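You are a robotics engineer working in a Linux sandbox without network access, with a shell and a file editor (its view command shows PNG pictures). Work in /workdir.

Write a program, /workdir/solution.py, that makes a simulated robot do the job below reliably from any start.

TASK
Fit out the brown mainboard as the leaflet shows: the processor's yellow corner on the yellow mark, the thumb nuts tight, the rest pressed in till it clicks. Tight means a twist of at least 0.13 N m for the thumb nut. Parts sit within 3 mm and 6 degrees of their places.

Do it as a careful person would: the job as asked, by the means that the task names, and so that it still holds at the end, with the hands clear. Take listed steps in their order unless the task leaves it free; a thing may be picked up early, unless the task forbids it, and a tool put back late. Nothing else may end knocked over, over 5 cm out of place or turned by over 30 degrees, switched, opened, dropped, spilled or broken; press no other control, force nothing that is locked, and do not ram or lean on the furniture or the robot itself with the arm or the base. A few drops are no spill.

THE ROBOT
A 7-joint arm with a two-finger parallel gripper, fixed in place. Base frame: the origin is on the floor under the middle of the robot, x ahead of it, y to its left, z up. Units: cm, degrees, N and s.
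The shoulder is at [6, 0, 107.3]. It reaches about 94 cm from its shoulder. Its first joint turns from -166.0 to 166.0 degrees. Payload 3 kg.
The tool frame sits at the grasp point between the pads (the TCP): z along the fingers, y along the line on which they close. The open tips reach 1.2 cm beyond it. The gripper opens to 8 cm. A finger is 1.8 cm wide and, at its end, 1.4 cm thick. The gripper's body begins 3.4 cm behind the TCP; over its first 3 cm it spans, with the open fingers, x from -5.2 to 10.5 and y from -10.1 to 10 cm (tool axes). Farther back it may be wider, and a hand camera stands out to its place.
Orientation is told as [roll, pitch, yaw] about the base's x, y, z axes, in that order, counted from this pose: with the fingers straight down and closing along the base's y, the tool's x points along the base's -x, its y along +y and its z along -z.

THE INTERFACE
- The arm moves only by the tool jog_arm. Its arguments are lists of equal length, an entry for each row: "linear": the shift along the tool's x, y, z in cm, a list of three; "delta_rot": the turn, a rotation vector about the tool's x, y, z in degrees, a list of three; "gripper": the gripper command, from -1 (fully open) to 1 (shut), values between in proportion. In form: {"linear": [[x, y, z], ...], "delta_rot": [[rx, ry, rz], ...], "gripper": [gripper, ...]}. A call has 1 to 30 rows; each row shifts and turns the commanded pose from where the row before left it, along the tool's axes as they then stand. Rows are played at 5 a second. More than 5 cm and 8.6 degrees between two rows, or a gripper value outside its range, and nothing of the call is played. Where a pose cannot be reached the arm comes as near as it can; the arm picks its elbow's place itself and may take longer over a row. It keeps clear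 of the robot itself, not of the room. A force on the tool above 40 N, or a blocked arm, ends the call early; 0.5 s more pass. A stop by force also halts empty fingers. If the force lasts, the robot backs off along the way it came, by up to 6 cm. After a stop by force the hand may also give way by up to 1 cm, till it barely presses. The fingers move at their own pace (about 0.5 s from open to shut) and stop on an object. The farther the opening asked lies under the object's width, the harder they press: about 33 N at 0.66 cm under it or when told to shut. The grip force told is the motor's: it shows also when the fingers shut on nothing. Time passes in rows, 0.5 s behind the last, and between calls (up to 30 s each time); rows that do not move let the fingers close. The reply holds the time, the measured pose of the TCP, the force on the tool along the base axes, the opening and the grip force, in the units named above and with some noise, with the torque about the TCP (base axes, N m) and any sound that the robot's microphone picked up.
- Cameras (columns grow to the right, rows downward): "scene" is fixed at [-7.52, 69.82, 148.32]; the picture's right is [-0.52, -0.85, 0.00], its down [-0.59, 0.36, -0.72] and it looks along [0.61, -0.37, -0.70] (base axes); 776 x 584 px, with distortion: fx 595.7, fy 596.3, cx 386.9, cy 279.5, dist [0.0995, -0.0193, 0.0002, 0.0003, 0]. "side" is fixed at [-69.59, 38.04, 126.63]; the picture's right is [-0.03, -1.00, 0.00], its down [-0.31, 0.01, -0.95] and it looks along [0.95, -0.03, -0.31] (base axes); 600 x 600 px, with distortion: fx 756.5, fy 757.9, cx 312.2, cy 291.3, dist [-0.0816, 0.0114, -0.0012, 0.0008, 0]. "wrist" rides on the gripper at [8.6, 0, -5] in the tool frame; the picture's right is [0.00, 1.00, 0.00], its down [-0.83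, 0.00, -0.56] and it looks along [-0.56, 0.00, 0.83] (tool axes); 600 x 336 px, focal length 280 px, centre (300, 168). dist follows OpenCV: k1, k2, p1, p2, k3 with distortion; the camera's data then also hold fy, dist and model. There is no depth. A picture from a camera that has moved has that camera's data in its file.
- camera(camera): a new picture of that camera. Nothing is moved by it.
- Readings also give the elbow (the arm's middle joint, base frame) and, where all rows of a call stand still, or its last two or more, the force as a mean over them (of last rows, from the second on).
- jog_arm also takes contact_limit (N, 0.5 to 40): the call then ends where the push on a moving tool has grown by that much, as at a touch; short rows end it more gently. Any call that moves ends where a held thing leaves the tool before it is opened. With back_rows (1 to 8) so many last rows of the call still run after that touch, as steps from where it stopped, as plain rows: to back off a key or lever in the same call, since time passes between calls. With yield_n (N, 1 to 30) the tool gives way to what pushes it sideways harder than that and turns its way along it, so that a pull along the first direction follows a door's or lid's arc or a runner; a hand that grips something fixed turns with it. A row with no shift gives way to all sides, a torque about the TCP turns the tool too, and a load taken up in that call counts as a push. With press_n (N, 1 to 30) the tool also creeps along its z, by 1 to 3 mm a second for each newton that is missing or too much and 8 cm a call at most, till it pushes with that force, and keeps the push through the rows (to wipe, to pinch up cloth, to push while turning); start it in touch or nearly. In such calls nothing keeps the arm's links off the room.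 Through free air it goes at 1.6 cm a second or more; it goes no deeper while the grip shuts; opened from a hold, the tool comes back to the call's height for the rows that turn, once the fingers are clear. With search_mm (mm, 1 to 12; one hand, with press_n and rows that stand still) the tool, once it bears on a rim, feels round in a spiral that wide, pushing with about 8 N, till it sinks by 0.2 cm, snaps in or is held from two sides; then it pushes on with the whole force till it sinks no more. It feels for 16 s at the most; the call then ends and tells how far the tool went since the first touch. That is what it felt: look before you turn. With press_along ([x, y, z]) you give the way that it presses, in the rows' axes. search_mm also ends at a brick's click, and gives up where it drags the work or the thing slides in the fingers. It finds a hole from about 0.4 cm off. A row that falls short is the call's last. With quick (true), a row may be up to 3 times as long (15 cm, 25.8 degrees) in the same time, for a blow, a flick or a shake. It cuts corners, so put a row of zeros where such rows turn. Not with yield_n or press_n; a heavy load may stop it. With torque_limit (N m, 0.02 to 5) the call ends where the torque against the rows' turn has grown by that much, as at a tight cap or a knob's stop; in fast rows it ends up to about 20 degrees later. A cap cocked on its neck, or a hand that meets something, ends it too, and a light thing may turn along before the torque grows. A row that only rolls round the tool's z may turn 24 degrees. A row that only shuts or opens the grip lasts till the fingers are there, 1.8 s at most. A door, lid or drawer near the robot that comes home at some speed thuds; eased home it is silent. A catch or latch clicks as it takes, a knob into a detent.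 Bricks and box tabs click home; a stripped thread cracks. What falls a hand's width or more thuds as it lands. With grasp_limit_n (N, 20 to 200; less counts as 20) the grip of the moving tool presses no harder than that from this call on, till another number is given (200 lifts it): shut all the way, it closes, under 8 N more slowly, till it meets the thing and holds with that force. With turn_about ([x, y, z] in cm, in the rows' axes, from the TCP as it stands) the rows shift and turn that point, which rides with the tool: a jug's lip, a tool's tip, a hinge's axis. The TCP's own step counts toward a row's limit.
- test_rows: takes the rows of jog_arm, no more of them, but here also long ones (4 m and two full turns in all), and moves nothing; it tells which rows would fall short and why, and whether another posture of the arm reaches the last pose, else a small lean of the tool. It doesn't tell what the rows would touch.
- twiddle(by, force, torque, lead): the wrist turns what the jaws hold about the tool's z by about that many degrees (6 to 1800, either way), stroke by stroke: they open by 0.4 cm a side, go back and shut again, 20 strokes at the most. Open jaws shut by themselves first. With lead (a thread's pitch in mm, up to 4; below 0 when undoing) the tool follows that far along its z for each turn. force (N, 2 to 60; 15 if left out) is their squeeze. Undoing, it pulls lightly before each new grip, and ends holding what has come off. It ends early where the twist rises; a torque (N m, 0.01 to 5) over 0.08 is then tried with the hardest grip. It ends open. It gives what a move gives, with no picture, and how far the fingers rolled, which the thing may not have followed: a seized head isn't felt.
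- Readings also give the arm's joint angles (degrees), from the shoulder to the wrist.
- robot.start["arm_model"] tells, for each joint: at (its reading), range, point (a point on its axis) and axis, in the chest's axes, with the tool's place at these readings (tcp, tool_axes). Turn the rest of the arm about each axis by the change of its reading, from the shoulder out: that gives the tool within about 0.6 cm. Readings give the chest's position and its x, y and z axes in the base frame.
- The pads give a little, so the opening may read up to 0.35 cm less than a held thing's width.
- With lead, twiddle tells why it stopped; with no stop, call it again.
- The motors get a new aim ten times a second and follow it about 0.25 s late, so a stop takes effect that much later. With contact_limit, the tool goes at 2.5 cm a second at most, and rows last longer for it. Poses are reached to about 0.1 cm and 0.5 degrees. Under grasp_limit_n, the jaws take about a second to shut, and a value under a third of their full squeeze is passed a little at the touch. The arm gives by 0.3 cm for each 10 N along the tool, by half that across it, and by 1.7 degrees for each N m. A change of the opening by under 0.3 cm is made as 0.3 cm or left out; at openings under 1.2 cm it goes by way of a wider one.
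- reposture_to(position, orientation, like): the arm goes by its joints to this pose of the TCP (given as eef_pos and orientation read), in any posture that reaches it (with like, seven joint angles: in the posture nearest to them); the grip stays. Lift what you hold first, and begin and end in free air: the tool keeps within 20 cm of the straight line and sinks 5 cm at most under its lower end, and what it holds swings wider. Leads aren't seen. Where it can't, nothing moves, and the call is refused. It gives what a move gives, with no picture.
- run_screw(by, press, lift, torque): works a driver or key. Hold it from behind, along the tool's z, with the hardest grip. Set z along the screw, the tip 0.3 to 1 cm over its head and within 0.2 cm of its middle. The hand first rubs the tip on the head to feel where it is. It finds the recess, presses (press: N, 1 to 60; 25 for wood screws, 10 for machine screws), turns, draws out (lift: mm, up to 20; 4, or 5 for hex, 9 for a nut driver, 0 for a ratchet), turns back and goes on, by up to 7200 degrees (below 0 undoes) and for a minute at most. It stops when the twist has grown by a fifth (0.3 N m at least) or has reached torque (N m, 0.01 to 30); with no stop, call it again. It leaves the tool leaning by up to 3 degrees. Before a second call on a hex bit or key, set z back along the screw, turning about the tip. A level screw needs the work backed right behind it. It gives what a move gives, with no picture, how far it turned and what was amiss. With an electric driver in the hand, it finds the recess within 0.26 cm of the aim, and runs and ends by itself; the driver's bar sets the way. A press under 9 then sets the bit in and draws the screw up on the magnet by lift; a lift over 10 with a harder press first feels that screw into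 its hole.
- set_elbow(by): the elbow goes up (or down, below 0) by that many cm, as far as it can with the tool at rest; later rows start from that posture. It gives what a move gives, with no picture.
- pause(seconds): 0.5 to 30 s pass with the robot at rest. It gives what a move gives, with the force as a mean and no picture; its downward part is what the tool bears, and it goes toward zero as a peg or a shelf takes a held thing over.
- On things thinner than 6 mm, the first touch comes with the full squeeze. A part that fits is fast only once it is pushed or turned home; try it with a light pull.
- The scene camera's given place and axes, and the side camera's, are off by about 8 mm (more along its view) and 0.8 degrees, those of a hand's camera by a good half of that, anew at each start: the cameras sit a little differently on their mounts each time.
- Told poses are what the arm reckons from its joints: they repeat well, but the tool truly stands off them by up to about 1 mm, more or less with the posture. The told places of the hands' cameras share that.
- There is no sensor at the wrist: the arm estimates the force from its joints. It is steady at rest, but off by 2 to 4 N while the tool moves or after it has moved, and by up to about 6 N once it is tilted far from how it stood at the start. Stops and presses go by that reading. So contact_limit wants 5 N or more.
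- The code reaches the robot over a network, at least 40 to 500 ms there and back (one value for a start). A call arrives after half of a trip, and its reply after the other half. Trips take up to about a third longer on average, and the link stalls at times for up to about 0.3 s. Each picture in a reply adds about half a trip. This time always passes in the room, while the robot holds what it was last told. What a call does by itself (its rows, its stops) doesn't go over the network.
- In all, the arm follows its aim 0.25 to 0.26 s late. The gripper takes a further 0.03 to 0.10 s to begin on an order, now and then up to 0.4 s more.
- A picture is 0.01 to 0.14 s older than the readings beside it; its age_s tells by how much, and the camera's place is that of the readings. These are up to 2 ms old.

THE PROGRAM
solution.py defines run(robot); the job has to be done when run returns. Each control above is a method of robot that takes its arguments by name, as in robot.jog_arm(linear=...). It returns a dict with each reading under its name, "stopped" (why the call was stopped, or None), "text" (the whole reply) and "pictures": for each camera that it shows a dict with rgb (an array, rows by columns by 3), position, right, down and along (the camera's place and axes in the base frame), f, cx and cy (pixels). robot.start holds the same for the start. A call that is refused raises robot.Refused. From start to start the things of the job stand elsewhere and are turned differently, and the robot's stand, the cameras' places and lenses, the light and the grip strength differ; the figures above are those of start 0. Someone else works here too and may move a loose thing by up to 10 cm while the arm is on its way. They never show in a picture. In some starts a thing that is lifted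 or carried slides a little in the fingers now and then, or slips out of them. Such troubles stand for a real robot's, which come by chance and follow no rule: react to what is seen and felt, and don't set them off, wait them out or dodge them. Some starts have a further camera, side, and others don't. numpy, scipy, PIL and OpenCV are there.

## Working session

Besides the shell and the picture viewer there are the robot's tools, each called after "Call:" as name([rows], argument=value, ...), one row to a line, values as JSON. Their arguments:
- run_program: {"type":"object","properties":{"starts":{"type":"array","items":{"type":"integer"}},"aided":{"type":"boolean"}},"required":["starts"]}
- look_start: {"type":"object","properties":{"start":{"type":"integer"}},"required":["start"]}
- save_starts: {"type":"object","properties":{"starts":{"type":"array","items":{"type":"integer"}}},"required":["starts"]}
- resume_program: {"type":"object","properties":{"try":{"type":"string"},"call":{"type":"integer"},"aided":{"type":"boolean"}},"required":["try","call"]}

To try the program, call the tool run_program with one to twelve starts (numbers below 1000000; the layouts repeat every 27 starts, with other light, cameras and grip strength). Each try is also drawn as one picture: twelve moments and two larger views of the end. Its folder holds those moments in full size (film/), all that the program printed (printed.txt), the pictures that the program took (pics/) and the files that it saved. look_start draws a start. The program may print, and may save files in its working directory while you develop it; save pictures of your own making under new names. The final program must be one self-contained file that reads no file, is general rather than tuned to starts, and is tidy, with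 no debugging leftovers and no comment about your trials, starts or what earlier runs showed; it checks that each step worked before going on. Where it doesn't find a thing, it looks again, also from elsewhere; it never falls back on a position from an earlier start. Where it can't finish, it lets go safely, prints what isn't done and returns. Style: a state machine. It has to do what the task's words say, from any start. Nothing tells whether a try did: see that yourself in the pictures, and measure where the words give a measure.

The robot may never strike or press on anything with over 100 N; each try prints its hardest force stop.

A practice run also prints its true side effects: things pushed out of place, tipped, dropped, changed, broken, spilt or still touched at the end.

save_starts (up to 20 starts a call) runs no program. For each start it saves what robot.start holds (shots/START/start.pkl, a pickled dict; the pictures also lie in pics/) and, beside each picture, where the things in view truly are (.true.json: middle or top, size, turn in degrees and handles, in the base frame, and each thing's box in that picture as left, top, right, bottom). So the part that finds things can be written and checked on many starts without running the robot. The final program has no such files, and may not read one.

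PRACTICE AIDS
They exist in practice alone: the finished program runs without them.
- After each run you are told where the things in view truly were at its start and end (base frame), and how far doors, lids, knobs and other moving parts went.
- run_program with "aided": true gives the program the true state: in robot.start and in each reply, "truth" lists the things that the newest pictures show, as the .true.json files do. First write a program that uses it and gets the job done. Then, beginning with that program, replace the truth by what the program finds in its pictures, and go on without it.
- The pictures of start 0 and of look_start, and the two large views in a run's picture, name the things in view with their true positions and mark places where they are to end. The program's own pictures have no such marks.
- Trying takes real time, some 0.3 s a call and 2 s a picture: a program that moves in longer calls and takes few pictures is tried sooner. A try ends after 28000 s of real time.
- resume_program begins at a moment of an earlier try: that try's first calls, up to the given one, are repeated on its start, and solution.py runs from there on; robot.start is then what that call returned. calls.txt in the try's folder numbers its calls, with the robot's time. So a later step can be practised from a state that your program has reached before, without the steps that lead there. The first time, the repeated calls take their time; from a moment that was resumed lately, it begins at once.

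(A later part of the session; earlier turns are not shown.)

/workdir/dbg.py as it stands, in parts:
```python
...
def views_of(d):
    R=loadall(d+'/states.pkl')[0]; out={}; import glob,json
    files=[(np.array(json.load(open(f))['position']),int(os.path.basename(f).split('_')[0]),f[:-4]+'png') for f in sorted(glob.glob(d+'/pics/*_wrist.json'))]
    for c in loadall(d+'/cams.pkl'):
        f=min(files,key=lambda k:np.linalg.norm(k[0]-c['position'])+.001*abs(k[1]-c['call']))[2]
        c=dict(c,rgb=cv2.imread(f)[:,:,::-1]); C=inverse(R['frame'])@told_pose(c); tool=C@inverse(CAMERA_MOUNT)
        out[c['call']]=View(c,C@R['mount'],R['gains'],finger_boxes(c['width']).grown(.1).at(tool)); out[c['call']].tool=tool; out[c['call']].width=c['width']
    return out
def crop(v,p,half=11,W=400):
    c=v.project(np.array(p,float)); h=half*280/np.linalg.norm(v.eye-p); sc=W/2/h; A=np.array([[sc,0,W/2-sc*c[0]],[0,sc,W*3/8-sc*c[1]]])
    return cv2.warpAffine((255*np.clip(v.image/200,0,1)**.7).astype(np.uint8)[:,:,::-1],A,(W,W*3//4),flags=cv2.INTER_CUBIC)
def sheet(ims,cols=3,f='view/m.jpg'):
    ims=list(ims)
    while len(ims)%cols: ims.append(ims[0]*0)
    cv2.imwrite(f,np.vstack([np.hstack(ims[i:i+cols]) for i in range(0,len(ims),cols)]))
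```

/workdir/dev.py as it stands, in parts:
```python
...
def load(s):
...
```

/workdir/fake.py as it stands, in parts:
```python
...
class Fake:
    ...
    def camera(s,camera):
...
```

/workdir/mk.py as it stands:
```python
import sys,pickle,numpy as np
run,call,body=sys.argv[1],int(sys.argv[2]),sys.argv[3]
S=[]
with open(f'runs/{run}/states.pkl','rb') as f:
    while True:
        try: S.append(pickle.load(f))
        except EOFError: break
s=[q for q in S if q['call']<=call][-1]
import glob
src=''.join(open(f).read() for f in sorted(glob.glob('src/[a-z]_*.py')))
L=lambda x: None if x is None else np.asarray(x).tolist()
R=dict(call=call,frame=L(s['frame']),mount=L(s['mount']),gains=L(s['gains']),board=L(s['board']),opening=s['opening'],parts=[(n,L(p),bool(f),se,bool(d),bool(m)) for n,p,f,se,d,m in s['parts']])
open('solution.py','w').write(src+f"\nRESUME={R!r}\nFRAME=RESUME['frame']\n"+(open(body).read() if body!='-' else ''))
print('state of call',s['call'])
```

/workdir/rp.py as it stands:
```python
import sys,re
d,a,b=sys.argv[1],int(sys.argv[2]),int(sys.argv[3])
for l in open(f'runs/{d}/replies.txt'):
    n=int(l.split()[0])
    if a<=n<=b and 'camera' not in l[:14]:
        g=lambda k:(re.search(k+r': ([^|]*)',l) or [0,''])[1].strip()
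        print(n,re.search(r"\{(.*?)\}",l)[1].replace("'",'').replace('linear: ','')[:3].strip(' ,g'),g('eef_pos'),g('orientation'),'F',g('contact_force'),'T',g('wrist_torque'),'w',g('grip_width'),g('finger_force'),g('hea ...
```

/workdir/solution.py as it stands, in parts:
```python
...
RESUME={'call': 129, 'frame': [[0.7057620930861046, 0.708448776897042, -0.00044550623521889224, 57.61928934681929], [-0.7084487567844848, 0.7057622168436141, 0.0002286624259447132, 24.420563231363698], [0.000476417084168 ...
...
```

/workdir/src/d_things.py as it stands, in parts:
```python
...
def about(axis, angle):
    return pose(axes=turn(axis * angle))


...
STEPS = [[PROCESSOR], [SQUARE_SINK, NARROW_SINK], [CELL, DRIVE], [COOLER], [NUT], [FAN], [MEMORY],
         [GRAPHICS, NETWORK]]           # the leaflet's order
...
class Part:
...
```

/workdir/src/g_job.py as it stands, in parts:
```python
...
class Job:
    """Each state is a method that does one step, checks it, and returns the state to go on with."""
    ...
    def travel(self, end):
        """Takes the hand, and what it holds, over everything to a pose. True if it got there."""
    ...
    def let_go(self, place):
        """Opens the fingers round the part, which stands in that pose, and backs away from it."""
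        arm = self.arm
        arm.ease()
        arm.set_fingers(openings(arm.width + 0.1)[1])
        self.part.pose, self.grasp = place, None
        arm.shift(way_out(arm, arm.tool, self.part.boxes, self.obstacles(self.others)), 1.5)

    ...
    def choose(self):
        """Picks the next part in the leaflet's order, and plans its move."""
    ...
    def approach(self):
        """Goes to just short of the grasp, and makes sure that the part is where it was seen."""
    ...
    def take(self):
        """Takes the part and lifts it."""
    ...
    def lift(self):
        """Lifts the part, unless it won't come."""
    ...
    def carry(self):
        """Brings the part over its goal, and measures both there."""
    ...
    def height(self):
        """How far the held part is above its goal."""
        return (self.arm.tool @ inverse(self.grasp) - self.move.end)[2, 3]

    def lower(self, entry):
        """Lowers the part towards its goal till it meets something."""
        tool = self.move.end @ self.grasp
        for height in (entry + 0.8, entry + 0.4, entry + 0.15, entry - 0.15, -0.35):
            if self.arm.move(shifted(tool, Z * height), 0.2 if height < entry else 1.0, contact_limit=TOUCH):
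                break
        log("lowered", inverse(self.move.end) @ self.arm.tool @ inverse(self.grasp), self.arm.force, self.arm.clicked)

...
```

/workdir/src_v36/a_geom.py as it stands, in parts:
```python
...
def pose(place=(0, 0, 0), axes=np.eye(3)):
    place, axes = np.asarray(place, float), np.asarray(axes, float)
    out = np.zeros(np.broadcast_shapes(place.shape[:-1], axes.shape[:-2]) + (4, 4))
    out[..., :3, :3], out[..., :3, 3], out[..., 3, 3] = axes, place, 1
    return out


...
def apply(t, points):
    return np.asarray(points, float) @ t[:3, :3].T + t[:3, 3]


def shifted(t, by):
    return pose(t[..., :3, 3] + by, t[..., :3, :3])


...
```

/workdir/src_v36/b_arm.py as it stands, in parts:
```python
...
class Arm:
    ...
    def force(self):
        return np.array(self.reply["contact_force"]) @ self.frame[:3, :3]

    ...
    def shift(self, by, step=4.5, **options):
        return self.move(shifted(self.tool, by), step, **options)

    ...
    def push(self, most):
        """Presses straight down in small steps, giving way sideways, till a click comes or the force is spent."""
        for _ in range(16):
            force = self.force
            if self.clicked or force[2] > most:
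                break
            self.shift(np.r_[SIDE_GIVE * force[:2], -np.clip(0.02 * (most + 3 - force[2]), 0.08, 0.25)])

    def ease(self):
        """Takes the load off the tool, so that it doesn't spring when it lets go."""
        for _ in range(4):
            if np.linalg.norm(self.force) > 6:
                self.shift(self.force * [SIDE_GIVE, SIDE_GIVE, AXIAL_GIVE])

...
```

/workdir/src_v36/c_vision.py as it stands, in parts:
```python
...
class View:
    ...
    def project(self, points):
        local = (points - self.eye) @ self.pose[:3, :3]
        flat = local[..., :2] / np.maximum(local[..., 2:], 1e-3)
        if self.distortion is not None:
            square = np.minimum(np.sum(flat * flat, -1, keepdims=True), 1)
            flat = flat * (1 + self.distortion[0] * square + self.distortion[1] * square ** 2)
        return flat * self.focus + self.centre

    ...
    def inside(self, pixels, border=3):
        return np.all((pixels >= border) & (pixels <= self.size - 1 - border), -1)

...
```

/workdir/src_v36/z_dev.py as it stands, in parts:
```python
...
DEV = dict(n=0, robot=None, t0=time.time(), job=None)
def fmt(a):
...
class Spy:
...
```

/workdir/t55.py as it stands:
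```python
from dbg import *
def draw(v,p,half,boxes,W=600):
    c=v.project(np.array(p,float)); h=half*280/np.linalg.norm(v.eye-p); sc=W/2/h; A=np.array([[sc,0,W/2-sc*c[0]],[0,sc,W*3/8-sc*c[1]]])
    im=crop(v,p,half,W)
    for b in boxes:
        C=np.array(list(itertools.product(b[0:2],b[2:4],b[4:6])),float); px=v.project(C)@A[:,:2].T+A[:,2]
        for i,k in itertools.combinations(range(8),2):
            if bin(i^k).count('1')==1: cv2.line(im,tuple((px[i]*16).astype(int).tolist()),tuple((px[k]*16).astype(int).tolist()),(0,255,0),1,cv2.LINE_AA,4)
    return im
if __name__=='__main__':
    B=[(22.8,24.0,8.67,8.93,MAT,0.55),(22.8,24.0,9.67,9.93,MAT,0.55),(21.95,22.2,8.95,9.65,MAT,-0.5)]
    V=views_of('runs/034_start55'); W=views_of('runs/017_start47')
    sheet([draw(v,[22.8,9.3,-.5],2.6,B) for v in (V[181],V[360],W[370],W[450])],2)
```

```bash
cd /workdir && cut -c1-190 runs/040_start71/log.txt | sed -n 6,62p
```

```text
141 t315  == dropped coin cell
141 t315  == search coin cell
148 t332 #2 sight [sup 0.80 col 0.67 m 1.65 flat  at [-18.  -10.7  -1.5] up [ 0.  1. -0.]] coin cell
152 t342 #3 sight [sup 0.81 col 0.76 m 1.91 flat  at [-18.  -10.7  -1.4] up [ 0.  1. -0.]] coin cell
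152 t342  == choose coin cell
152 t342  plan coin cell cost 7.6 skew (0, 0) w 2.0 at [0.   1.12 0.63] lean 0 yaw 45 -> prop [19.4 -9.5 -0.5] lean 40 yaw 90
152 t342  == approach coin cell
154 t352 #4 hover [sup 0.71 col 0.31 m 1.18 flat  at [-18.1 -10.7  -1.5] up [ 0.  1. -0.]] d [-0.05  0.04 -0.01]r[-0.  -0.  -0.3]
154 t352  hover2 [sup 0.79 col 0.70 m 1.88 flat  at [-18.  -10.7  -1.4] up [ 0.  1. -0.]] d [-0.01  0.    0.01]r[ 0.  -0.  -0.6]
154 t352  == take coin cell
158 t362  !! stopped in row 5: the force on the tool passed its limit at 40 N (the readings are from after the stop); the commanded pose is now the measured one
159 t364  shut 1.86 2.00 [-0.56 -2.4   4.7 ] [0.1  0.04 0.12]r[ 0.  -0.  -0.4]
159 t364  == lift coin cell
160 t367  lifted [-0.02 -0.01  0.09]r[ 0. -0.  0.] [ 0.42 -0.28 -0.9 ] 1.84
160 t367  == carry coin cell
162 t371  == stand_up coin cell
163 t373  swivel [ 0.11 -0.08 -0.08]r[-0.3  0.2 -0.1] [0.07 0.35 0.6 ] 1.84
165 t376  swivel [ 0.01 -0.    0.08]r[ 0.1 -0.3 -0.4] [1.77 0.22 1.5 ] 1.84
167 t378  swivel [ 0.38  0.06 -0.08]r[0.1 0.3 0.6] [ 8.7  -0.19  5.  ] 1.86
169 t381  swivel [0.02 0.09 0.18]r[-0.4  0.3 -0. ] [ 8.78 -3.52  1.1 ] 1.84
172 t383  == carry coin cell
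174 t388  == set_down coin cell
177 t392  lowered [-0.05  0.06  0.31]r[-0.   0.2 -0. ] [ 0.22 -3.32 -0.4 ] False
179 t395  == search coin cell
186 t412 #5 sight [sup 0.83 col 0.78 m 1.81 flat  at [-23.1 -10.   -0.6] up [ 0. -0.  1.]] coin cell
190 t422 #6 sight [sup 0.85 col 0.81 m 1.92 flat  at [-23.1 -10.   -0.6] up [ 0. -0.  1.]] coin cell
190 t422  == choose coin cell
190 t422  plan coin cell cost 6.6 skew (0, 0) w 0.3 at [ 0.79  0.   -1.47] lean 52 yaw -91 -> seat [-4.4 -7.8  1. ] lean 7 yaw -90
190 t422  == approach coin cell
192 t437 #7 hover [sup 0.81 col 0.49 m 1.26 flat  at [-23.  -10.   -0.6] up [ 0. -0.  1.]] d [ 0.08  0.   -0.  ]r[0.  0.  0.8]
192 t437  hover2 [sup 0.81 col 0.81 m 1.90 flat  at [-23.1 -10.   -0.6] up [ 0. -0.  1.]] d [-0.01  0.    0.  ]r[-0.  -0.   0.5]
192 t437  == take coin cell
196 t447  shut 0.24 0.32 [ 1.41  0.71 -1.9 ] [-0.05 -0.02 -0.02]r[-0.   0.1 -0.1]
196 t447  == lift coin cell
197 t450  lifted [ 0.01  0.02 -0.02]r[-0.  0.  0.] [ 0.57 -0.99 -2.  ] 0.24
197 t450  == carry coin cell
199 t453 #8 board [sup 0.91 n 522 at [ 0.04  0.05 -0.02]] d [ 0.04  0.05 -0.02]r[ 0.  -0.  -0.1] 0.91 0.92
199 t453  == insert coin cell
204 t461  lowered [-0.01 -0.04  0.21]r[0.2 0.1 0.2] [-0.77 -1.2   6.2 ] False
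208 t466  !! stopped in row 2: the force on the tool passed its limit at 40 N (the readings are from after the stop); the commanded pose is now the measured one
209 t467  !! stopped in row 2: the force on the tool passed its limit at 40 N (the readings are from after the stop); the commanded pose is now the measured one
210 t468  !! stopped in row 2: the force on the tool passed its limit at 40 N (the readings are from after the stop); the commanded pose is now the measured one
211 t469  !! stopped in row 2: the force on the tool passed its limit at 40 N (the readings are from after the stop); the commanded pose is now the measured one
213 t471  pushed [ 0.02 -0.1   0.45]r[-0.  -0.5  0.1] [ -4.13 -11.81  35.3 ] False
213 t471  == release coin cell
217 t476 #9 board [sup 0.89 n 602 at [ 0.04 -0.01 -0.02]] d [ 0.04 -0.01 -0.02]r[ 0. -0.  0.] 0.89 0.89
217 t476 #10 sits [sup 0.94 n 39 at [-4.45 -7.8   1.01]] d [-0.09  0.01 -0.02]r[ 1.5 -0.  -0.8]
217 t476  == press coin cell
217 t476  == search coin cell
223 t487 #11 sight [sup 0.87 col 0.84 m 1.73 flat  at [-4.4 -7.8  1. ] up [ 0.  0. -1.]] coin cell
227 t497 #12 sight [sup 0.84 col 0.87 m 1.80 flat  at [-4.4 -7.8  0.9] up [ 0.  0. -1.]] coin cell
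227 t497  == choose coin cell
227 t497  plan coin cell cost 2.3 skew (0, 0) w 0.3 at [-0.18  0.   -1.37] lean 8 yaw 89 -> seat [-4.4 -7.8  1. ] lean 7 yaw 90
227 t497  == approach coin cell
229 t505 #13 hover [sup 0.82 col 0.42 m 1.06 flat  at [-4.5 -7.8  0.9] up [ 0.  0. -1.]] d [-0.05  0.02 -0.  ]r[0.  0.  0.7]
229 t505  hover2 [sup 0.85 col 0.86 m 1.81 flat  at [-4.4 -7.8  0.9] up [ 0.  0. -1.]] d [-0.    0.01  0.  ]r[0.  0.  0.3]
229 t505  == take coin cell
```

```bash
cd /workdir && grep -v "!! stopped in row" runs/040_start71/log.txt | cut -c1-170 | sed -n 58,175p | grep -E "==|pushed|lowered|lifted|pulled|sits|pressed|missed|shut" | grep -v "== \(choose\|approach\|take\|lift\|carry\|insert\|release\)"; python rp.py 040_start71 199 214; grep -c "snap" runs/040_start71/replies.txt; grep -o "heard: [a-z, ]*" runs/040_start71/replies.txt | sort | uniq -c
```

```text
233 t515  shut 0.26 0.32 [0.7  1.42 0.2 ] [-0.02  0.01  0.  ]r[-0.2  0.2 -0.2]
234 t518  lifted [ 0.    0.02 -0.06]r[-0.  0. -0.] [ 0.42  0.   -2.2 ] 0.24
241 t527  lowered [0.04 0.01 0.16]r[ 0.1  0.2 -0.2] [ 0.08 -1.91  3.  ] False
248 t536  pushed [0.01 0.02 0.37]r[-0.4 -0.2 -0.2] [-1.61 -0.78 28.  ] False
254 t543 #16 sits [sup 0.92 n 26 at [-4.37 -7.93  1.07]] d [ 0.   -0.02  0.  ]r[0.6 0.  0.1]
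254 t543  == press coin cell
254 t543  == search coin cell
270 t584  shut 0.24 0.32 [1.2  1.06 0.8 ] [ 0.04 -0.   -0.02]r[ 0.2  0.1 -0.1]
271 t586  lifted [-0.04  0.02 -0.02]r[-0.1 -0.1  0. ] [ 0.99 -1.98 -1.3 ] 0.24
278 t595  lowered [ 0.03 -0.04  0.28]r[0.  0.1 0.2] [ 1.86 -5.51 18.4 ] False
294 t614  pushed [-0.24 -0.14  0.31]r[0.1 0.1 0.2] [1.13 0.99 1.2 ] False
297 t617 #22 sits [sup 0.89 n 39 at [-4.15 -8.08  1.01]] d [ 0.14 -0.03 -0.05]r[-0.7  0.  -1. ]
297 t617  == press coin cell
297 t617  == search coin cell
313 t656  shut 0.24 0.32 [1.34 2.76 0.9 ] [-0.02 -0.03 -0.03]r[-0.3  0.3  0. ]
314 t659  lifted [ 0.08  0.01 -0.07]r[-0.1  0.   0. ] [ 1.28 -1.69 -1.8 ] 0.24
321 t667  lowered [0.03 0.06 0.21]r[-0.1 -0.1 -0.2] [ 0.29 -0.42  3.9 ] False
333 t682  pushed [ 0.06 -0.08  0.42]r[-0.2 -0.2 -0.2] [ -3.43 -10.25  30.1 ] False
337 t686 #28 sits [sup 0.93 n 28 at [-4.09 -8.16  1.01]] d [ 0.2  -0.04 -0.02]r[-0.3 -0.   0.4]
337 t686  == press coin cell
337 t686  == search coin cell
353 t726  shut 0.24 0.32 [-0.64  0.92 -1.4 ] [-0.02  0.01 -0.05]r[ 0.1 -0.   0.1]
354 t728  lifted [-0.01 -0.01 -0.04]r[-0.1 -0.   0.1] [-0.57  1.27 -1.1 ] 0.24
361 t738  lowered [ 0.   -0.    0.13]r[-0.2 -0.2  0.2] [-0.28 -0.28  3.2 ] False
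379 t760  pushed [ 0.   -0.09  0.39]r[-0.2 -0.6  0.4] [ 0.99  1.84 -1.8 ] False
382 t762 #34 sits [sup 0.94 n 28 at [-4.27 -8.23  1.05]] d [-0.01 -0.04 -0.01]r[0.3 0.  0.4]
382 t762  == press coin cell
382 t762  == search coin cell
398 t800  shut 0.24 0.32 [ 1.7  -0.14 -0.9 ] [0.06 0.01 0.01]r[ 0.1  0.1 -0.1]
399 t803  lifted [-0.1  -0.03 -0.02]r[-0. -0. -0.] [-0.  -0.  -1.9] 0.24
406 t812  lowered [-0.02 -0.01  0.14]r[0.1 0.  0.1] [-0.28 -1.7   4.6 ] False
422 t831  pushed [ 0.08 -0.08  0.28]r[-0.1  0.   0.1] [-0.13 -3.54  4.5 ] False
425 t834 #40 sits [sup 0.88 n 39 at [-4.27 -8.28  1.03]] d [-0.03 -0.02 -0.02]r[1.  0.  0.3]
425 t834  == press coin cell
425 t834  == give_up coin cell
200 2 [48.59, 22.62, 79.28] [-0.2, 7.2, -44.7] F [0.1, -0.2, 0.3] T [0.02, -0.04, 0.11] w 0.24 25.6  
201 2 [48.53, 22.63, 78.8] [0.4, 7.6, -45.2] F [1.5, 0.1, 1.3] T [-0.06, 0.05, 0.14] w 0.24 25.9  
202 2 [48.56, 22.57, 78.65] [-0.1, 7.8, -45.2] F [1.4, -0.3, 0.5] T [-0.03, 0.09, 0.06] w 0.24 26.4  
203 3 [48.57, 22.58, 78.27] [0.4, 7.6, -44.7] F [1.6, 0.5, 0.8] T [-0.05, 0.01, 0.14] w 0.24 25.8  
204 7 [48.54, 22.57, 77.36] [-0.1, 7.7, -45.2] F [-1.4, -0.3, 6.2] T [-0.01, -0.16, 0.22] w 0.26 26.0  
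205 2 [48.54, 22.63, 77.27] [-0.2, 7.6, -45.3] F [-2.1, -2.5, 11.6] T [0.1, -0.07, 0.17] w 0.26 25.6  
206 2 [48.51, 22.61, 77.22] [-0.1, 7.4, -45.2] F [-3.1, -2.1, 16.0] T [0.04, -0.01, 0.1] w 0.26 26.2  
207 2 [48.49, 22.65, 77.16] [-0.2, 7.3, -45.2] F [-4.2, -2.8, 20.2] T [-0.02, -0.08, 0.15] w 0.26 26.3  
208 2 [48.46, 22.62, 77.15] [0.0, 7.2, -45.1] F [-0.6, -1.2, 6.5] T [0.07, -0.21, 0.09] w 0.24 25.9  the force on the tool passed its limit a
209 2 [48.44, 22.62, 77.18] [-0.1, 7.3, -45.1] F [-0.9, -0.7, 1.5] T [0.02, -0.18, -0.02] w 0.24 26.0  the force on the tool passed its limit a
210 2 [48.45, 22.6, 77.19] [0.0, 7.3, -45.1] F [-0.8, -0.1, 0.0] T [0.01, -0.19, -0.09] w 0.24 25.7  the force on the tool passed its limit a
211 2 [48.46, 22.59, 77.22] [-0.1, 7.3, -45.1] F [-2.2, -0.7, 0.0] T [0.15, -0.2, 0.05] w 0.24 25.9  the force on the tool passed its limit a
212 2 [48.47, 22.56, 77.13] [0.0, 7.2, -45.1] F [-3.4, -1.1, 6.7] T [0.03, -0.25, -0.07] w 0.24 25.8  
213 2 [48.46, 22.55, 77.11] [0.1, 7.1, -45.1] F [-11.3, -5.4, 35.3] T [-0.12, -0.16, -0.09] w 0.24 26.0  
214 2 [48.38, 22.61, 77.4] [0.2, 7.3, -45.1] F [1.7, 1.7, -2.5] T [0.31, -0.27, -0.08] w 0.24 26.3  
0
```

```bash
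cd /workdir && for d in runs/01[567]_* runs/034_*; do echo -n "$d "; grep -A12 "== insert coin" $d/log.txt | grep -E "pushed" | head -1 | cut -c1-130; echo; done | grep -v '^$'
```

```text
runs/015_start0 
runs/015_start12 97 t244  pushed [-0.21 -0.01  0.09]r[-0.1 -0.5  0.1] [4.74 0.07 4.2 ] True
runs/015_start14 97 t206  pushed [0.18 0.04 0.13]r[-0.1 -0.2 -0.2] [-0.85  1.7   6.8 ] True
runs/015_start3 98 t210  pushed [0.11 0.   0.11]r[-0.5  0.   0.2] [0.78 1.77 5.9 ] True
runs/015_start5 97 t202  pushed [ 0.06 -0.01  0.  ]r[-0.2  0.2  0.1] [-1.06  2.19  4.8 ] True
runs/015_start9 134 t308  pushed [-0.08  0.01  0.1 ]r[0.2 0.  0.2] [ 2.33  1.48 -1.8 ] True
runs/016_start27 
runs/016_start28 
runs/016_start29 122 t259  pushed [ 0.1  -0.02  0.05]r[-0.1 -0.2  0.1] [ 1.7 -0.7  6.2] True
runs/016_start34 129 t262  pushed [0.02 0.06 0.14]r[-0.1 -0.1 -0.2] [ 1.63 -0.78  4.7 ] True
runs/016_start39 103 t218  pushed [ 0.08 -0.    0.06]r[ 0.1 -0.   0.1] [-0.49 -0.49  3.9 ] True
runs/016_start40 110 t204  pushed [ 0.72 -0.02  0.06]r[-0.3 -0.1  0.4] [-3.95 -2.69 16.8 ] True
runs/016_start42 101 t198  pushed [ 0.1  -0.03  0.08]r[-0.3 -0.1 -0.1] [-0.42 -0.71  5.8 ] True
runs/016_start44 
runs/016_start45 109 t213  pushed [ 0.03 -0.01  0.03]r[-0.5 -0.1  0.1] [-0.42  0.14  1.8 ] True
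runs/016_start49 152 t303  pushed [ 0.11 -0.01  0.08]r[-0.   0.1 -0.1] [1.63 0.5  7.  ] True
runs/016_start51 172 t339  pushed [-0.   -0.02  0.11]r[-0.  0.  0.] [-0.57  1.27  3.2 ] True
runs/016_start53 100 t193  pushed [0.02 0.04 0.02]r[-0.2  0.1  0.3] [-0.28  0.14  3.8 ] True
runs/017_start31 106 t213  pushed [0.11 0.01 0.09]r[ 0.1 -0.1 -0.2] [-0.42  0.71  5.1 ] True
runs/017_start33 105 t223  pushed [ 0.12 -0.01  0.07]r[-0.4  0.1  0.2] [-0.85 -0.56  5.4 ] True
runs/017_start35 127 t249  pushed [ 0.15 -0.02  0.11]r[-0.2 -0.  -0.3] [-0.42  1.41  4.4 ] True
runs/017_start37 111 t230  pushed [-0.02  0.03  0.  ]r[0.4 0.  0.1] [-0.   -2.26  4.6 ] True
runs/017_start38 113 t219  pushed [ 0.11 -0.03  0.07]r[-0.1  0.4 -0.2] [-1.13 -0.14  3.6 ] True
runs/017_start43 104 t205  pushed [0.14 0.02 0.17]r[-0.  -0.1 -0.2] [ 0.15 -2.4   6.  ] True
runs/017_start46 105 t210  pushed [0.07 0.04 0.02]r[-0.1  0.2  0.2] [-0.5   1.48  5.1 ] True
runs/017_start47 155 t335  pushed [ 0.14  0.02 -0.  ]r[-0.1  0.  -0.1] [-0.21  1.91  4.9 ] True
runs/017_start48 105 t202  pushed [0.05 0.03 0.04]r[0.1 0.1 0.1] [0.92 0.64 4.6 ] True
runs/017_start50 115 t224  pushed [0.17 0.   0.13]r[ 0.2 -0.   0. ] [-0.64 -2.61  4.3 ] True
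runs/017_start52 106 t241  pushed [ 0.48  0.11 -0.01]r[0.5 0.5 0.1] [-3.11 -1.56  3.8 ] True
runs/017_start72 98 t227  pushed [0.09 0.01 0.1 ]r[ 0.1 -0.1  0.2] [1.84 0.   6.5 ] True
runs/034_start54 200 t430  pushed [ 0.1  -0.02  0.1 ]r[0.2 0.1 0. ] [ 0.64 -0.64  7.  ] True
runs/034_start55 135 t298  pushed [0.01 0.01 0.09]r[-0.2 -0.1 -0.3] [1.34 1.34 3.6 ] True
runs/034_start58 126 t250  pushed [ 0.12 -0.04  0.14]r[ 0.2  0.2 -0.3] [ 1.06 -0.07  2.5 ] True
runs/034_start62 110 t213  pushed [ 0.09 -0.03  0.06]r[-0.3 -0.  -0.1] [-1.06 -0.36  6.3 ] True
runs/034_start63 111 t210  pushed [ 0.02 -0.02 -0.04]r[-0.1  0.2  0.1] [ 0.21 -1.63  3.3 ] True
runs/034_start64 126 t284  pushed [-0.28 -0.01 -0.18]r[ 0.1 -0.  -0.1] [ 1.06 -0.78 -2.2 ] True
runs/034_start70 120 t233  pushed [ 0.54 -0.02  0.09]r[-0.  -0.1 -0.2] [-2.05  0.49  4.5 ] True
runs/034_start71 164 t346  pushed [-0.18 -0.27  1.44]r[-0.7 -0.1  0.2] [-1.11 -2.54 28.1 ] False
runs/034_start74 146 t306  pushed [ 0.13 -0.02  0.04]r[-0.3  0.4  0.1] [0.43 0.71 5.1 ] True
runs/034_start77 112 t229  pushed [-0. -0. -0.]r[-0.2  0.   0.3] [-0.78  2.62  4.1 ] True
runs/034_start78 164 t312  pushed [0.02 0.02 0.17]r[-0.2 -0.3  0.4] [-1.98 -1.14  6.5 ] True
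runs/034_start79 177 t362  pushed [ 0.2  -0.    0.16]r[ 0.1 -0.1  0.3] [-0.42 -0.43  7.6 ] True
```

```bash
cd /workdir && for d in runs/01[4567]_* runs/034_*; do echo -n "$d "; grep "plan coin cell cost" $d/log.txt | head -1 | sed 's/.*w 0.3 at//; s/seat \[[^]]*\]//' | tr '\n' ' '; grep -A14 "== insert coin" $d/log.txt | grep -E "pushed" | head -1 | awk '{print $NF}'; echo; done | grep lean | awk '{$1=substr($1,6); print}'; cat shots/17/pics/000_scene.true.json 2>/dev/null | head -c 100; ls shots/17 shots/17/pics
```

```text
015_start12 [ 0. 0. -1.38] lean 0 yaw 90 -> lean 0 yaw 90 True
015_start14 [-0.79 0. -1.43] lean 8 yaw 91 -> lean 7 yaw 90 True
015_start3 [-0.81 0. -1.4 ] lean 15 yaw 89 -> lean 15 yaw 90 True
015_start5 [-0.98 0. -1.28] lean 7 yaw 90 -> lean 7 yaw 90 True
015_start9 [-0.91 0. -1.19] lean 8 yaw 92 -> lean 8 yaw 90 True
016_start29 [-0.87 0. -1.5 ] lean 15 yaw 93 -> lean 15 yaw 90 True
016_start34 [ 0. 0. -1.38] lean 0 yaw 92 -> lean 0 yaw 90 True
016_start39 [-0.81 0. -1.4 ] lean 15 yaw 90 -> lean 15 yaw 90 True
016_start40 [-0.79 0. -1.43] lean 8 yaw 91 -> lean 7 yaw 90 True
016_start42 [-0.66 0. -1.6 ] lean 23 yaw 91 -> lean 23 yaw 90 True
016_start45 [-0.81 0. -1.4 ] lean 15 yaw 91 -> lean 15 yaw 90 True
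016_start49 [-0.81 0. -1.4 ] lean 15 yaw 90 -> lean 15 yaw 90 True
016_start51 [ 0. 0. -1.38] lean 0 yaw 90 -> lean 0 yaw 90 True
016_start53 [ 0.73 0. -1.38] lean 0 yaw 90 -> lean 0 yaw 90 True
017_start31 [-0.81 0. -1.4 ] lean 15 yaw 90 -> lean 15 yaw 90 True
017_start33 [-0.87 0. -1.5 ] lean 15 yaw 90 -> lean 15 yaw 90 True
017_start35 [-0.81 0. -1.4 ] lean 15 yaw 92 -> lean 15 yaw 90 True
017_start37 [-0.91 0. -1.19] lean 8 yaw 93 -> lean 7 yaw 90 True
017_start38 [-0.81 0. -1.4 ] lean 15 yaw 91 -> lean 15 yaw 90 True
017_start43 [-0.81 0. -1.4 ] lean 15 yaw 92 -> lean 15 yaw 90 True
017_start46 [-0.81 0. -1.4 ] lean 15 yaw 89 -> lean 15 yaw 90 True
017_start47 [-0.91 0. -1.19] lean 7 yaw 92 -> lean 7 yaw 90 True
017_start48 [-0.81 0. -1.4 ] lean 15 yaw 90 -> lean 15 yaw 90 True
017_start50 [-0.91 0. -1.19] lean 7 yaw 89 -> lean 7 yaw 90 True
017_start52 [-0.81 0. -1.4 ] lean 15 yaw 90 -> lean 15 yaw 90 True
017_start72 [-0.81 0. -1.4 ] lean 15 yaw 93 -> lean 15 yaw 90 True
034_start54 [-0.81 0. -1.4 ] lean 15 yaw 90 -> lean 15 yaw 90 True
034_start55 [ 0. 0. -1.38] lean 0 yaw 92 -> lean 0 yaw 90 True
034_start58 [-0.81 0. -1.4 ] lean 15 yaw 89 -> lean 15 yaw 90 True
034_start62 [-0.81 0. -1.4 ] lean 15 yaw 93 -> lean 15 yaw 90 True
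034_start63 [-0.87 0. -1.5 ] lean 15 yaw 88 -> lean 15 yaw 90 True
034_start64 [-0.81 0. -1.4 ] lean 15 yaw 91 -> lean 15 yaw 90 True
034_start70 [-0.81 0. -1.4 ] lean 15 yaw 89 -> lean 15 yaw 90 True
034_start71 [ 0.79 0. -1.47] lean 52 yaw -89 -> lean 7 yaw -90 False
034_start74 [-0.91 0. -1.19] lean 8 yaw 92 -> lean 7 yaw 90 True
034_start77 [-0.91 0. -1.19] lean 8 yaw 90 -> lean 7 yaw 90 True
034_start78 [ 0. 0. -1.38] lean 0 yaw 90 -> lean 0 yaw 90 True
034_start79 [-0.81 0. -1.4 ] lean 15 yaw 89 -> lean 15 yaw 90 True
{"time_s": 0.0, "things": [{"name": "processor", "centre": [63.6, 5.0, 74.4], "size": [3.8, 4.5, 0.4shots/17:
pics
start.pkl

shots/17/pics:
000_scene.json
000_scene.png
000_scene.true.json
000_side.json
000_side.png
000_side.true.json
000_wrist.json
000_wrist.png
000_wrist.true.json
```

```bash
cd /workdir && python - <<'E'
import json
for t in json.load(open('shots/17/pics/000_scene.true.json'))['things']:
    if 'cell' in t['name'] or 'nut' in t['name'] or 'narrow' in t['name']: print(t)
E
cat > t58.py <<'E'
from t55 import *
V=views_of('runs/040_start71'); ims=[]
for k in V:
    if 146<=k<=172 or k==199:
        v=V[k]; p=np.array([-18,-10.7,-1.4]) if k<160 else apply(v.tool,[0.4,0,1.2])
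        if v.inside(v.project(p),10): ims.append(crop(v,p,2.4,300)); print(k,end=' ')
sheet(ims,4)
E
OMP_NUM_THREADS=1 python t58.py
```

```text
{'name': 'thumb nut', 'centre': [68.2, 1.3, 75.3], 'size': [1.8, 1.8, 3.8], 'yaw': -2.0, 'tilt': 0, 'foot_top_z': [73.4, 77.2], 'box': [463, 214, 473, 235]}
{'name': 'thumb nut', 'centre': [56.8, 4.5, 75.3], 'size': [1.8, 1.8, 3.8], 'yaw': -14.0, 'tilt': 0, 'foot_top_z': [73.4, 77.2], 'box': [470, 253, 481, 275]}
{'name': 'thumb nut', 'centre': [53.2, 7.9, 75.3], 'size': [1.8, 1.8, 3.8], 'yaw': -4.0, 'tilt': 0, 'foot_top_z': [73.4, 77.2], 'box': [459, 269, 470, 291]}
{'name': 'thumb nut', 'centre': [92.1, 2.2, 75.3], 'size': [1.8, 1.8, 3.8], 'yaw': -99.0, 'tilt': 0, 'foot_top_z': [73.4, 77.2], 'box': [418, 153, 427, 172]}
{'name': 'narrow heat sink', 'centre': [35.9, 62.3, 73.1], 'size': [1.4, 4.6, 2.0], 'yaw': -150.0, 'tilt': 90, 'foot_top_z': [72.4, 73.8], 'box': [100, 437, 141, 470]}
{'name': 'coin cell', 'centre': [34.3, 33.6, 74.4], 'size': [2.0, 0.3, 2.0], 'yaw': -45.0, 'tilt': 0, 'foot_top_z': [73.4, 75.4], 'box': [335, 397, 345, 411]}
146 148 150 152 154 162 164 166 168 170 172 199 
```

View /workdir/view/m.jpg

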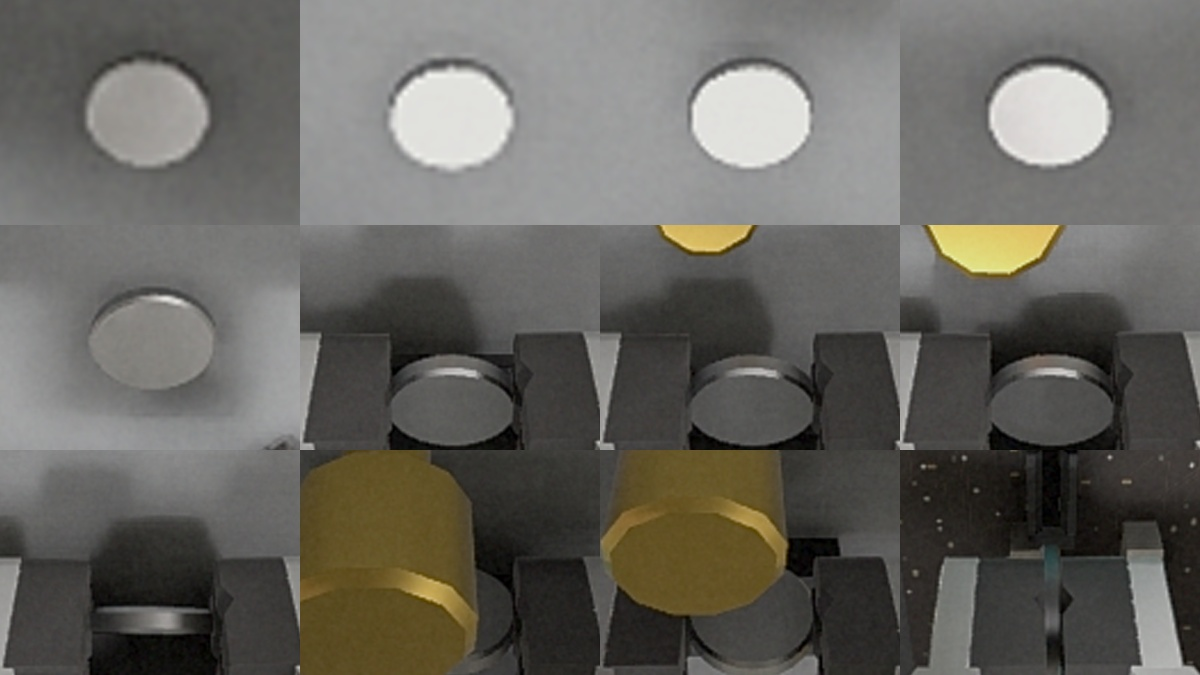

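```bash
cd /workdir && cat > x7.py <<'E'

def run(robot):
    DEV['robot']=Spy(robot); DEV['job']=j=Job(DEV['robot']); arm=j.arm
    R=RESUME; K={k.name:k for st in STEPS for k in st}; A=lambda x:None if x is None else np.array(x)
    arm.frame,arm.mount,arm.gains,j.board=A(R['frame']),A(R['mount']),A(R['gains']),A(R['board']); DEV['robot'].calls=R['call']
    j.parts=[Part(K[n],A(p),flat=f,seat=s,done=d,moved_aside=m) for n,p,f,s,d,m in R['parts']]
    j.choose(); m=j.move; print(j.part.kind.name,fmt(m))
    m.grasp=about(Y,-15)@m.grasp@pose(-0.1*Z)
    j.approach(); j.take(); j.lift(); j.carry(); end=m.end
    for rot in ROTS:
        m.end=end@about(Y,rot) if np.isscalar(rot) else end@about(Z,180)@about(Y,rot[0])
        j.travel(shifted(m.end,2.4*Z)@j.grasp); arm.clicked=False
        j.lower(0.9); arm.push(16)
        t=[q for q in arm.robot.camera(camera='scene').get('truth',[]) if 'cell' in q['name']]
        print(rot,arm.clicked,round(j.height(),2),arm.force.round(),t)
        if arm.clicked: break
        arm.ease(); arm.shift(2.4*Z,0.8)
    j.let_go(m.end)
E
cp x7.py /tmp/b.py; echo 'ROTS=(40,30,24,18,14,10,6,0)' >> /tmp/b.py; python mk.py 034_start55 118 /tmp/b.py
```

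```text
state of call 118
```

Call:
resume_program(try="034_start55", call=118, aided=true)

```text
start 55: the program ran to its end; ended at 321 s after 35 calls; force stops 2, the hardest at 40 N; side effects: mb cell is still touched; picture: runs/041_start55/film.png
truly, at the start (base frame, cm): processor middle [63.6, 12.0, 74.4], turned -45.0 degrees; finned cooler middle [72.8, 16.3, 75.0], turned -45.0 degrees; thumb nut middle [68.0, 4.6, 75.3], turned -54.0 degrees; thumb nut middle [82.0, 28.0, 75.3], turned -102.0 degrees; thumb nut middle [71.3, -0.3, 75.3], turned -165.0 degrees; thumb nut middle [80.0, -3.1, 75.3], turned -55.0 degrees; orange fan middle [80.9, 6.4, 74.1], turned -18.0 degrees; memory stick middle [84.7, 17.6, 75.2], turned -45.0 degrees; memory stick middle [87.5, 20.4, 75.2], turned -45.0 degrees; graphics card middle [49.3, 52.0, 75.6], turned -33.0 degrees; network card middle [40.1, 65.3, 74.1], turned 163.0 degrees; blue drive middle [24.0, 54.2, 74.0], turned -130.0 degrees; square heat sink middle [27.8, 57.4, 74.1], turned -122.0 degrees; narrow heat sink middle [47.7, 56.4, 74.4], turned 169.0 degrees; coin cell middle [34.3, 40.7, 74.4], turned -45.0 degrees
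truly, at the end (base frame, cm): processor middle [62.7, 29.6, 75.5], turned -45.0 degrees; finned cooler middle [72.8, 16.3, 75.0], turned -45.0 degrees; thumb nut middle [68.0, 4.6, 75.3], turned -54.0 degrees; thumb nut middle [82.0, 28.0, 75.3], turned -102.0 degrees; thumb nut middle [71.4, -0.3, 75.3], turned -165.0 degrees; thumb nut middle [80.1, -3.1, 75.3], turned -55.0 degrees; orange fan middle [80.9, 6.4, 74.1], turned -18.0 degrees; memory stick middle [84.7, 17.6, 75.2], turned -45.0 degrees; memory stick middle [87.5, 20.4, 75.2], turned -45.0 degrees; graphics card middle [33.4, 51.3, 74.2], turned 42.0 degrees; network card middle [40.1, 65.3, 74.1], turned 163.0 degrees; blue drive middle [23.9, 54.0, 74.0], turned -130.0 degrees; square heat sink middle [46.4, 32.7, 75.7], turned -45.0 degrees; narrow heat sink middle [67.0, 25.3, 76.0], turned 135.0 degrees; coin cell middle [50.4, 28.8, 79.8], turned -45.0 degrees; brown mainboard middle [57.7, 31.6, 75.7], turned -45.0 degrees
coin cell cost 2.3 skew (0, 0) w 0.3 at [ 0.    0.   -1.38] lean 0 yaw 92 -> seat [-4.4 -7.8  1. ] lean 0 yaw 90
40 False 0.78 [ 1. -4. 16.] [{'name': 'coin cell', 'centre': [49.3, 29.4, 76.8], 'size': [2.0, 0.3, 2.0], 'yaw': -45.0, 'tilt': 40, 'foot_top_z': [75.4, 78.1]}]
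30 True 0.01 [ 2. -4.  1.] [{'name': 'coin cell', 'centre': [49.2, 28.9, 76.0], 'size': [2.0, 0.3, 2.0], 'yaw': -46.0, 'tilt': 29, 'foot_top_z': [74.6, 77.3]}]
```

```bash
cd /workdir && python rp.py 041_start55 128 160; cut -c1-170 runs/041_start55/log.txt | tail -12; tail -4 runs/041_start55/replies.txt | cut -c1-700
```

```text
128 8 [49.48, 28.6, 79.81] [0.0, -25.1, 134.6] F [0.2, -1.8, -1.8] T [0.24, 0.05, -0.04] w 0.0 23.4  
129 2 [49.45, 28.52, 79.23] [0.0, -25.1, 134.7] F [0.0, 0.2, -1.3] T [0.15, -0.06, 0.15] w 0.0 23.3  
130 2 [49.53, 28.57, 78.66] [0.2, -24.4, 134.6] F [-1.0, -0.4, -0.5] T [0.14, -0.13, 0.2] w 0.0 23.3  
131 2 [49.53, 28.59, 78.54] [0.0, -25.0, 134.7] F [-0.1, 0.1, -0.4] T [0.07, -0.07, 0.2] w 0.0 23.4  
132 3 [49.54, 28.58, 78.28] [-0.1, -25.1, 134.7] F [0.1, -4.0, 10.8] T [0.27, 0.28, 0.2] w 0.0 23.2  
133 7 [49.49, 28.55, 78.32] [0.0, -25.1, 134.6] F [0.6, -0.7, 0.1] T [0.2, 0.14, 0.19] w 0.0 23.2  the force on the tool changed by as much
134 2 [49.54, 28.54, 78.26] [-0.1, -25.2, 134.7] F [-0.8, -0.4, 6.9] T [0.26, 0.05, 0.13] w 0.0 23.6  
135 2 [49.56, 28.54, 78.22] [-0.2, -25.2, 134.7] F [-1.5, -3.6, 16.1] T [0.28, 0.14, 0.16] w 0.0 23.7  
137 2 [49.54, 28.49, 78.3] [-0.1, -25.0, 134.6] F [0.7, -1.3, 3.0] T [0.21, 0.04, 0.14] w 0.0 24.1  
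138 4 [49.45, 28.5, 80.56] [0.0, -25.0, 134.7] F [-0.3, -0.3, -1.9] T [0.12, 0.05, 0.0] w 0.0 23.4  
139 4 [49.32, 28.77, 79.95] [-0.3, -14.8, 134.6] F [0.3, -0.5, -0.3] T [0.18, -0.02, 0.11] w 0.0 23.5  
140 2 [49.32, 28.77, 79.24] [-0.3, -14.8, 134.6] F [-0.1, -0.5, -0.2] T [0.09, 0.0, 0.18] w 0.0 23.2  
141 2 [49.32, 28.76, 78.81] [0.4, -15.0, 134.4] F [0.0, 0.0, 0.1] T [0.07, 0.03, 0.14] w 0.0 23.2  
142 2 [49.35, 28.78, 78.63] [-0.1, -14.9, 135.1] F [-0.4, -0.4, -0.5] T [0.06, -0.16, 0.07] w 0.0 24.1  
143 3 [49.36, 28.75, 78.4] [-0.1, -14.9, 134.6] F [-0.5, -1.8, 3.8] T [0.16, -0.06, 0.03] w 0.0 23.6  
144 8 [49.35, 28.7, 78.41] [0.0, -14.9, 134.6] F [-0.8, -2.1, 2.5] T [0.08, -0.13, 0.07] w 0.0 23.3  the force on the tool changed by as much
145 2 [49.38, 28.67, 78.35] [-0.1, -14.9, 134.6] F [-3.3, -4.5, 14.3] T [0.37, -0.03, 0.08] w 0.0 23.5  
146 2 [49.35, 28.64, 78.35] [-0.2, -14.9, 134.6] F [-0.5, -3.3, 8.0] T [0.17, -0.12, 0.06] w 0.0 23.7  
147 2 [49.2, 28.48, 78.23] [0.2, -15.0, 134.4] F [-2.5, -2.2, -1.1] T [0.21, -0.2, -0.02] w 0.0 0.0  the force on the tool passed its limit a
148 2 [49.23, 28.46, 78.18] [0.1, -15.1, 134.5] F [-3.1, -4.0, 5.8] T [0.21, -0.05, 0.02] w 0.0 0.1  
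149 2 [49.13, 28.47, 77.75] [0.2, -15.1, 134.4] F [-2.7, -4.8, 2.3] T [0.14, 0.0, 0.1] w 0.0 0.1  
150 2 [49.26, 28.28, 77.55] [0.1, -14.5, 134.4] F [-1.2, -4.6, 0.5] T [-0.27, -0.22, 0.09] w 0.0 0.0 snap 
152 2 [48.96, 28.06, 77.67] [0.8, -13.9, 134.4] F [-7.6, -6.9, 3.4] T [-0.28, 0.21, 0.12] w 1.12 0.0  
153 4 [49.85, 27.7, 81.39] [-0.4, -14.8, 134.7] F [-0.3, -1.4, -0.4] T [0.23, -0.05, -0.1] w 1.29 0.0 pop 
118 t0  plan coin cell cost 2.3 skew (0, 0) w 0.3 at [ 0.    0.   -1.38] lean 0 yaw 92 -> seat [-4.4 -7.8  1. ] lean 0 yaw 90
120 t273 #1 hover [sup 0.78 col 0.46 m 1.22 flat  at [-23.  -10.   -0.6] up [ 0. -0.  1.]] d [-0.06 -0.06  0.  ]r[-0.  -0.  -0.5]
120 t273  hover2 [sup 0.79 col 0.46 m 1.34 flat  at [-23.  -10.   -0.6] up [ 0. -0.  1.]] d [-0.06 -0.06  0.  ]r[-0.  -0.  -0.3]
124 t280  !! stopped in row 1: the force on the tool passed its limit at 40 N (the readings are from after the stop); the commanded pose is now the measured one
124 t280  shut 0.30 0.32 [-1.34 -0.64  5.  ] [ 0.02 -0.09 -0.11]r[0.1 0.1 0.3]
125 t283  lifted [-0.08 -0.    0.08]r[-0.1 -0.  -0.1] [-0.35 -1.34 -1.  ] 0.00
133 t295  lowered [ 0.56 -0.02 -0.68]r[-0.   0.2  0. ] [ 0.92 -0.07  0.1 ] False
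144 t309  lowered [ 0.38 -0.02 -0.78]r[ 0.  -0.   0.1] [ 0.92 -2.05  2.5 ] False
147 t313  !! stopped in row 2: the force on the tool passed its limit at 40 N (the readings are from after the stop); the commanded pose is now the measured one
153 t321  !! heard: pop
150 jog_arm {'linear': 2, 'gripper': 2, 'delta_rot': 2} clock: 316.4 | eef_pos: [49.26, 28.28, 77.55] | orientation: [0.1, -14.5, 134.4] | contact_force: [-1.2, -4.6, 0.5] | wrist_torque: [-0.27, -0.22, 0.09] | grip_width: 0.0 | finger_force: 0.0 | joint angles: [-23.2, 44.6, 48.2, 127.6, -37.2, 32.1, -83.1] | elbow: [32.39, -4.61, 125.89] | joints allow a turn about the tool's z of: [260.0, -140.0] | chest position: [-0.01, -0.0, 107.3] | chest axes: [[1.0, 0.0, 0.0], [0.0, 1.0, 0.0001], [0.0, -0.0001, 1.0]] | heard: snap | stops so far: 2, the hardest at 40 N
151 camera {'camera': 'scene'} taken
152 jog_arm {'linear': 2, 'gripper': 2, 'delta_rot': 2} clock: 319.2 | eef_pos: [48.96, 28.06, 77.67] | orientation: [0.8, -13.9, 134.4] | contact_force: [-7.6, -6.9, 3.4] | mean force: [-7.48, -6.61, 2.93] | wrist_torque: [-0.28, 0.21, 0.12] | grip_width: 1.12 | finger_force: 0.0 | joint angles: [-23.0, 43.9, 48.2, 128.0, -37.1, 32.8, -82.8] | elbow: [32.2, -4.38, 126.31] | joints allow a turn about the tool's z of: [260.0, -140.0] | chest position: [-0.04, -0.01, 107.3] | chest axes: [[1.0, 0.0, 0.0003], [0.0, 1.0, 0.0002], [-0.0003, -0.0002, 1.0]] | stops so far: 2, the hardest at 40 N
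153 jog_arm {'linear': 4, 'gripper': 4, 'delta_rot': 4} clock: 320.8 | eef_pos: [49.85, 27.7, 81.39] | orientation: [-0.4, -14.8, 134.7] | contact_force: [-0.3, -1.4, -0.4] | wrist_torque: [0.23, -0.05, -0.1] | grip_width: 1.29 | finger_force: 0.0 | joint angles: [-28.6, 40.9, 54.1, 128.9, -33.2, 35.4, -86.1] | elbow: [30.6, -5.79, 128.02] | joints allow a turn about the tool's z of: [250.0, -140.0] | chest position: [-0.01, 0.01, 107.3] | chest axes: [[1.0, 0.0, 0.0], [0.0, 1.0, 0.0], [0.0, 0.0, 1.0]] | heard: pop | stops so far: 2, the hardest at 40 N
```

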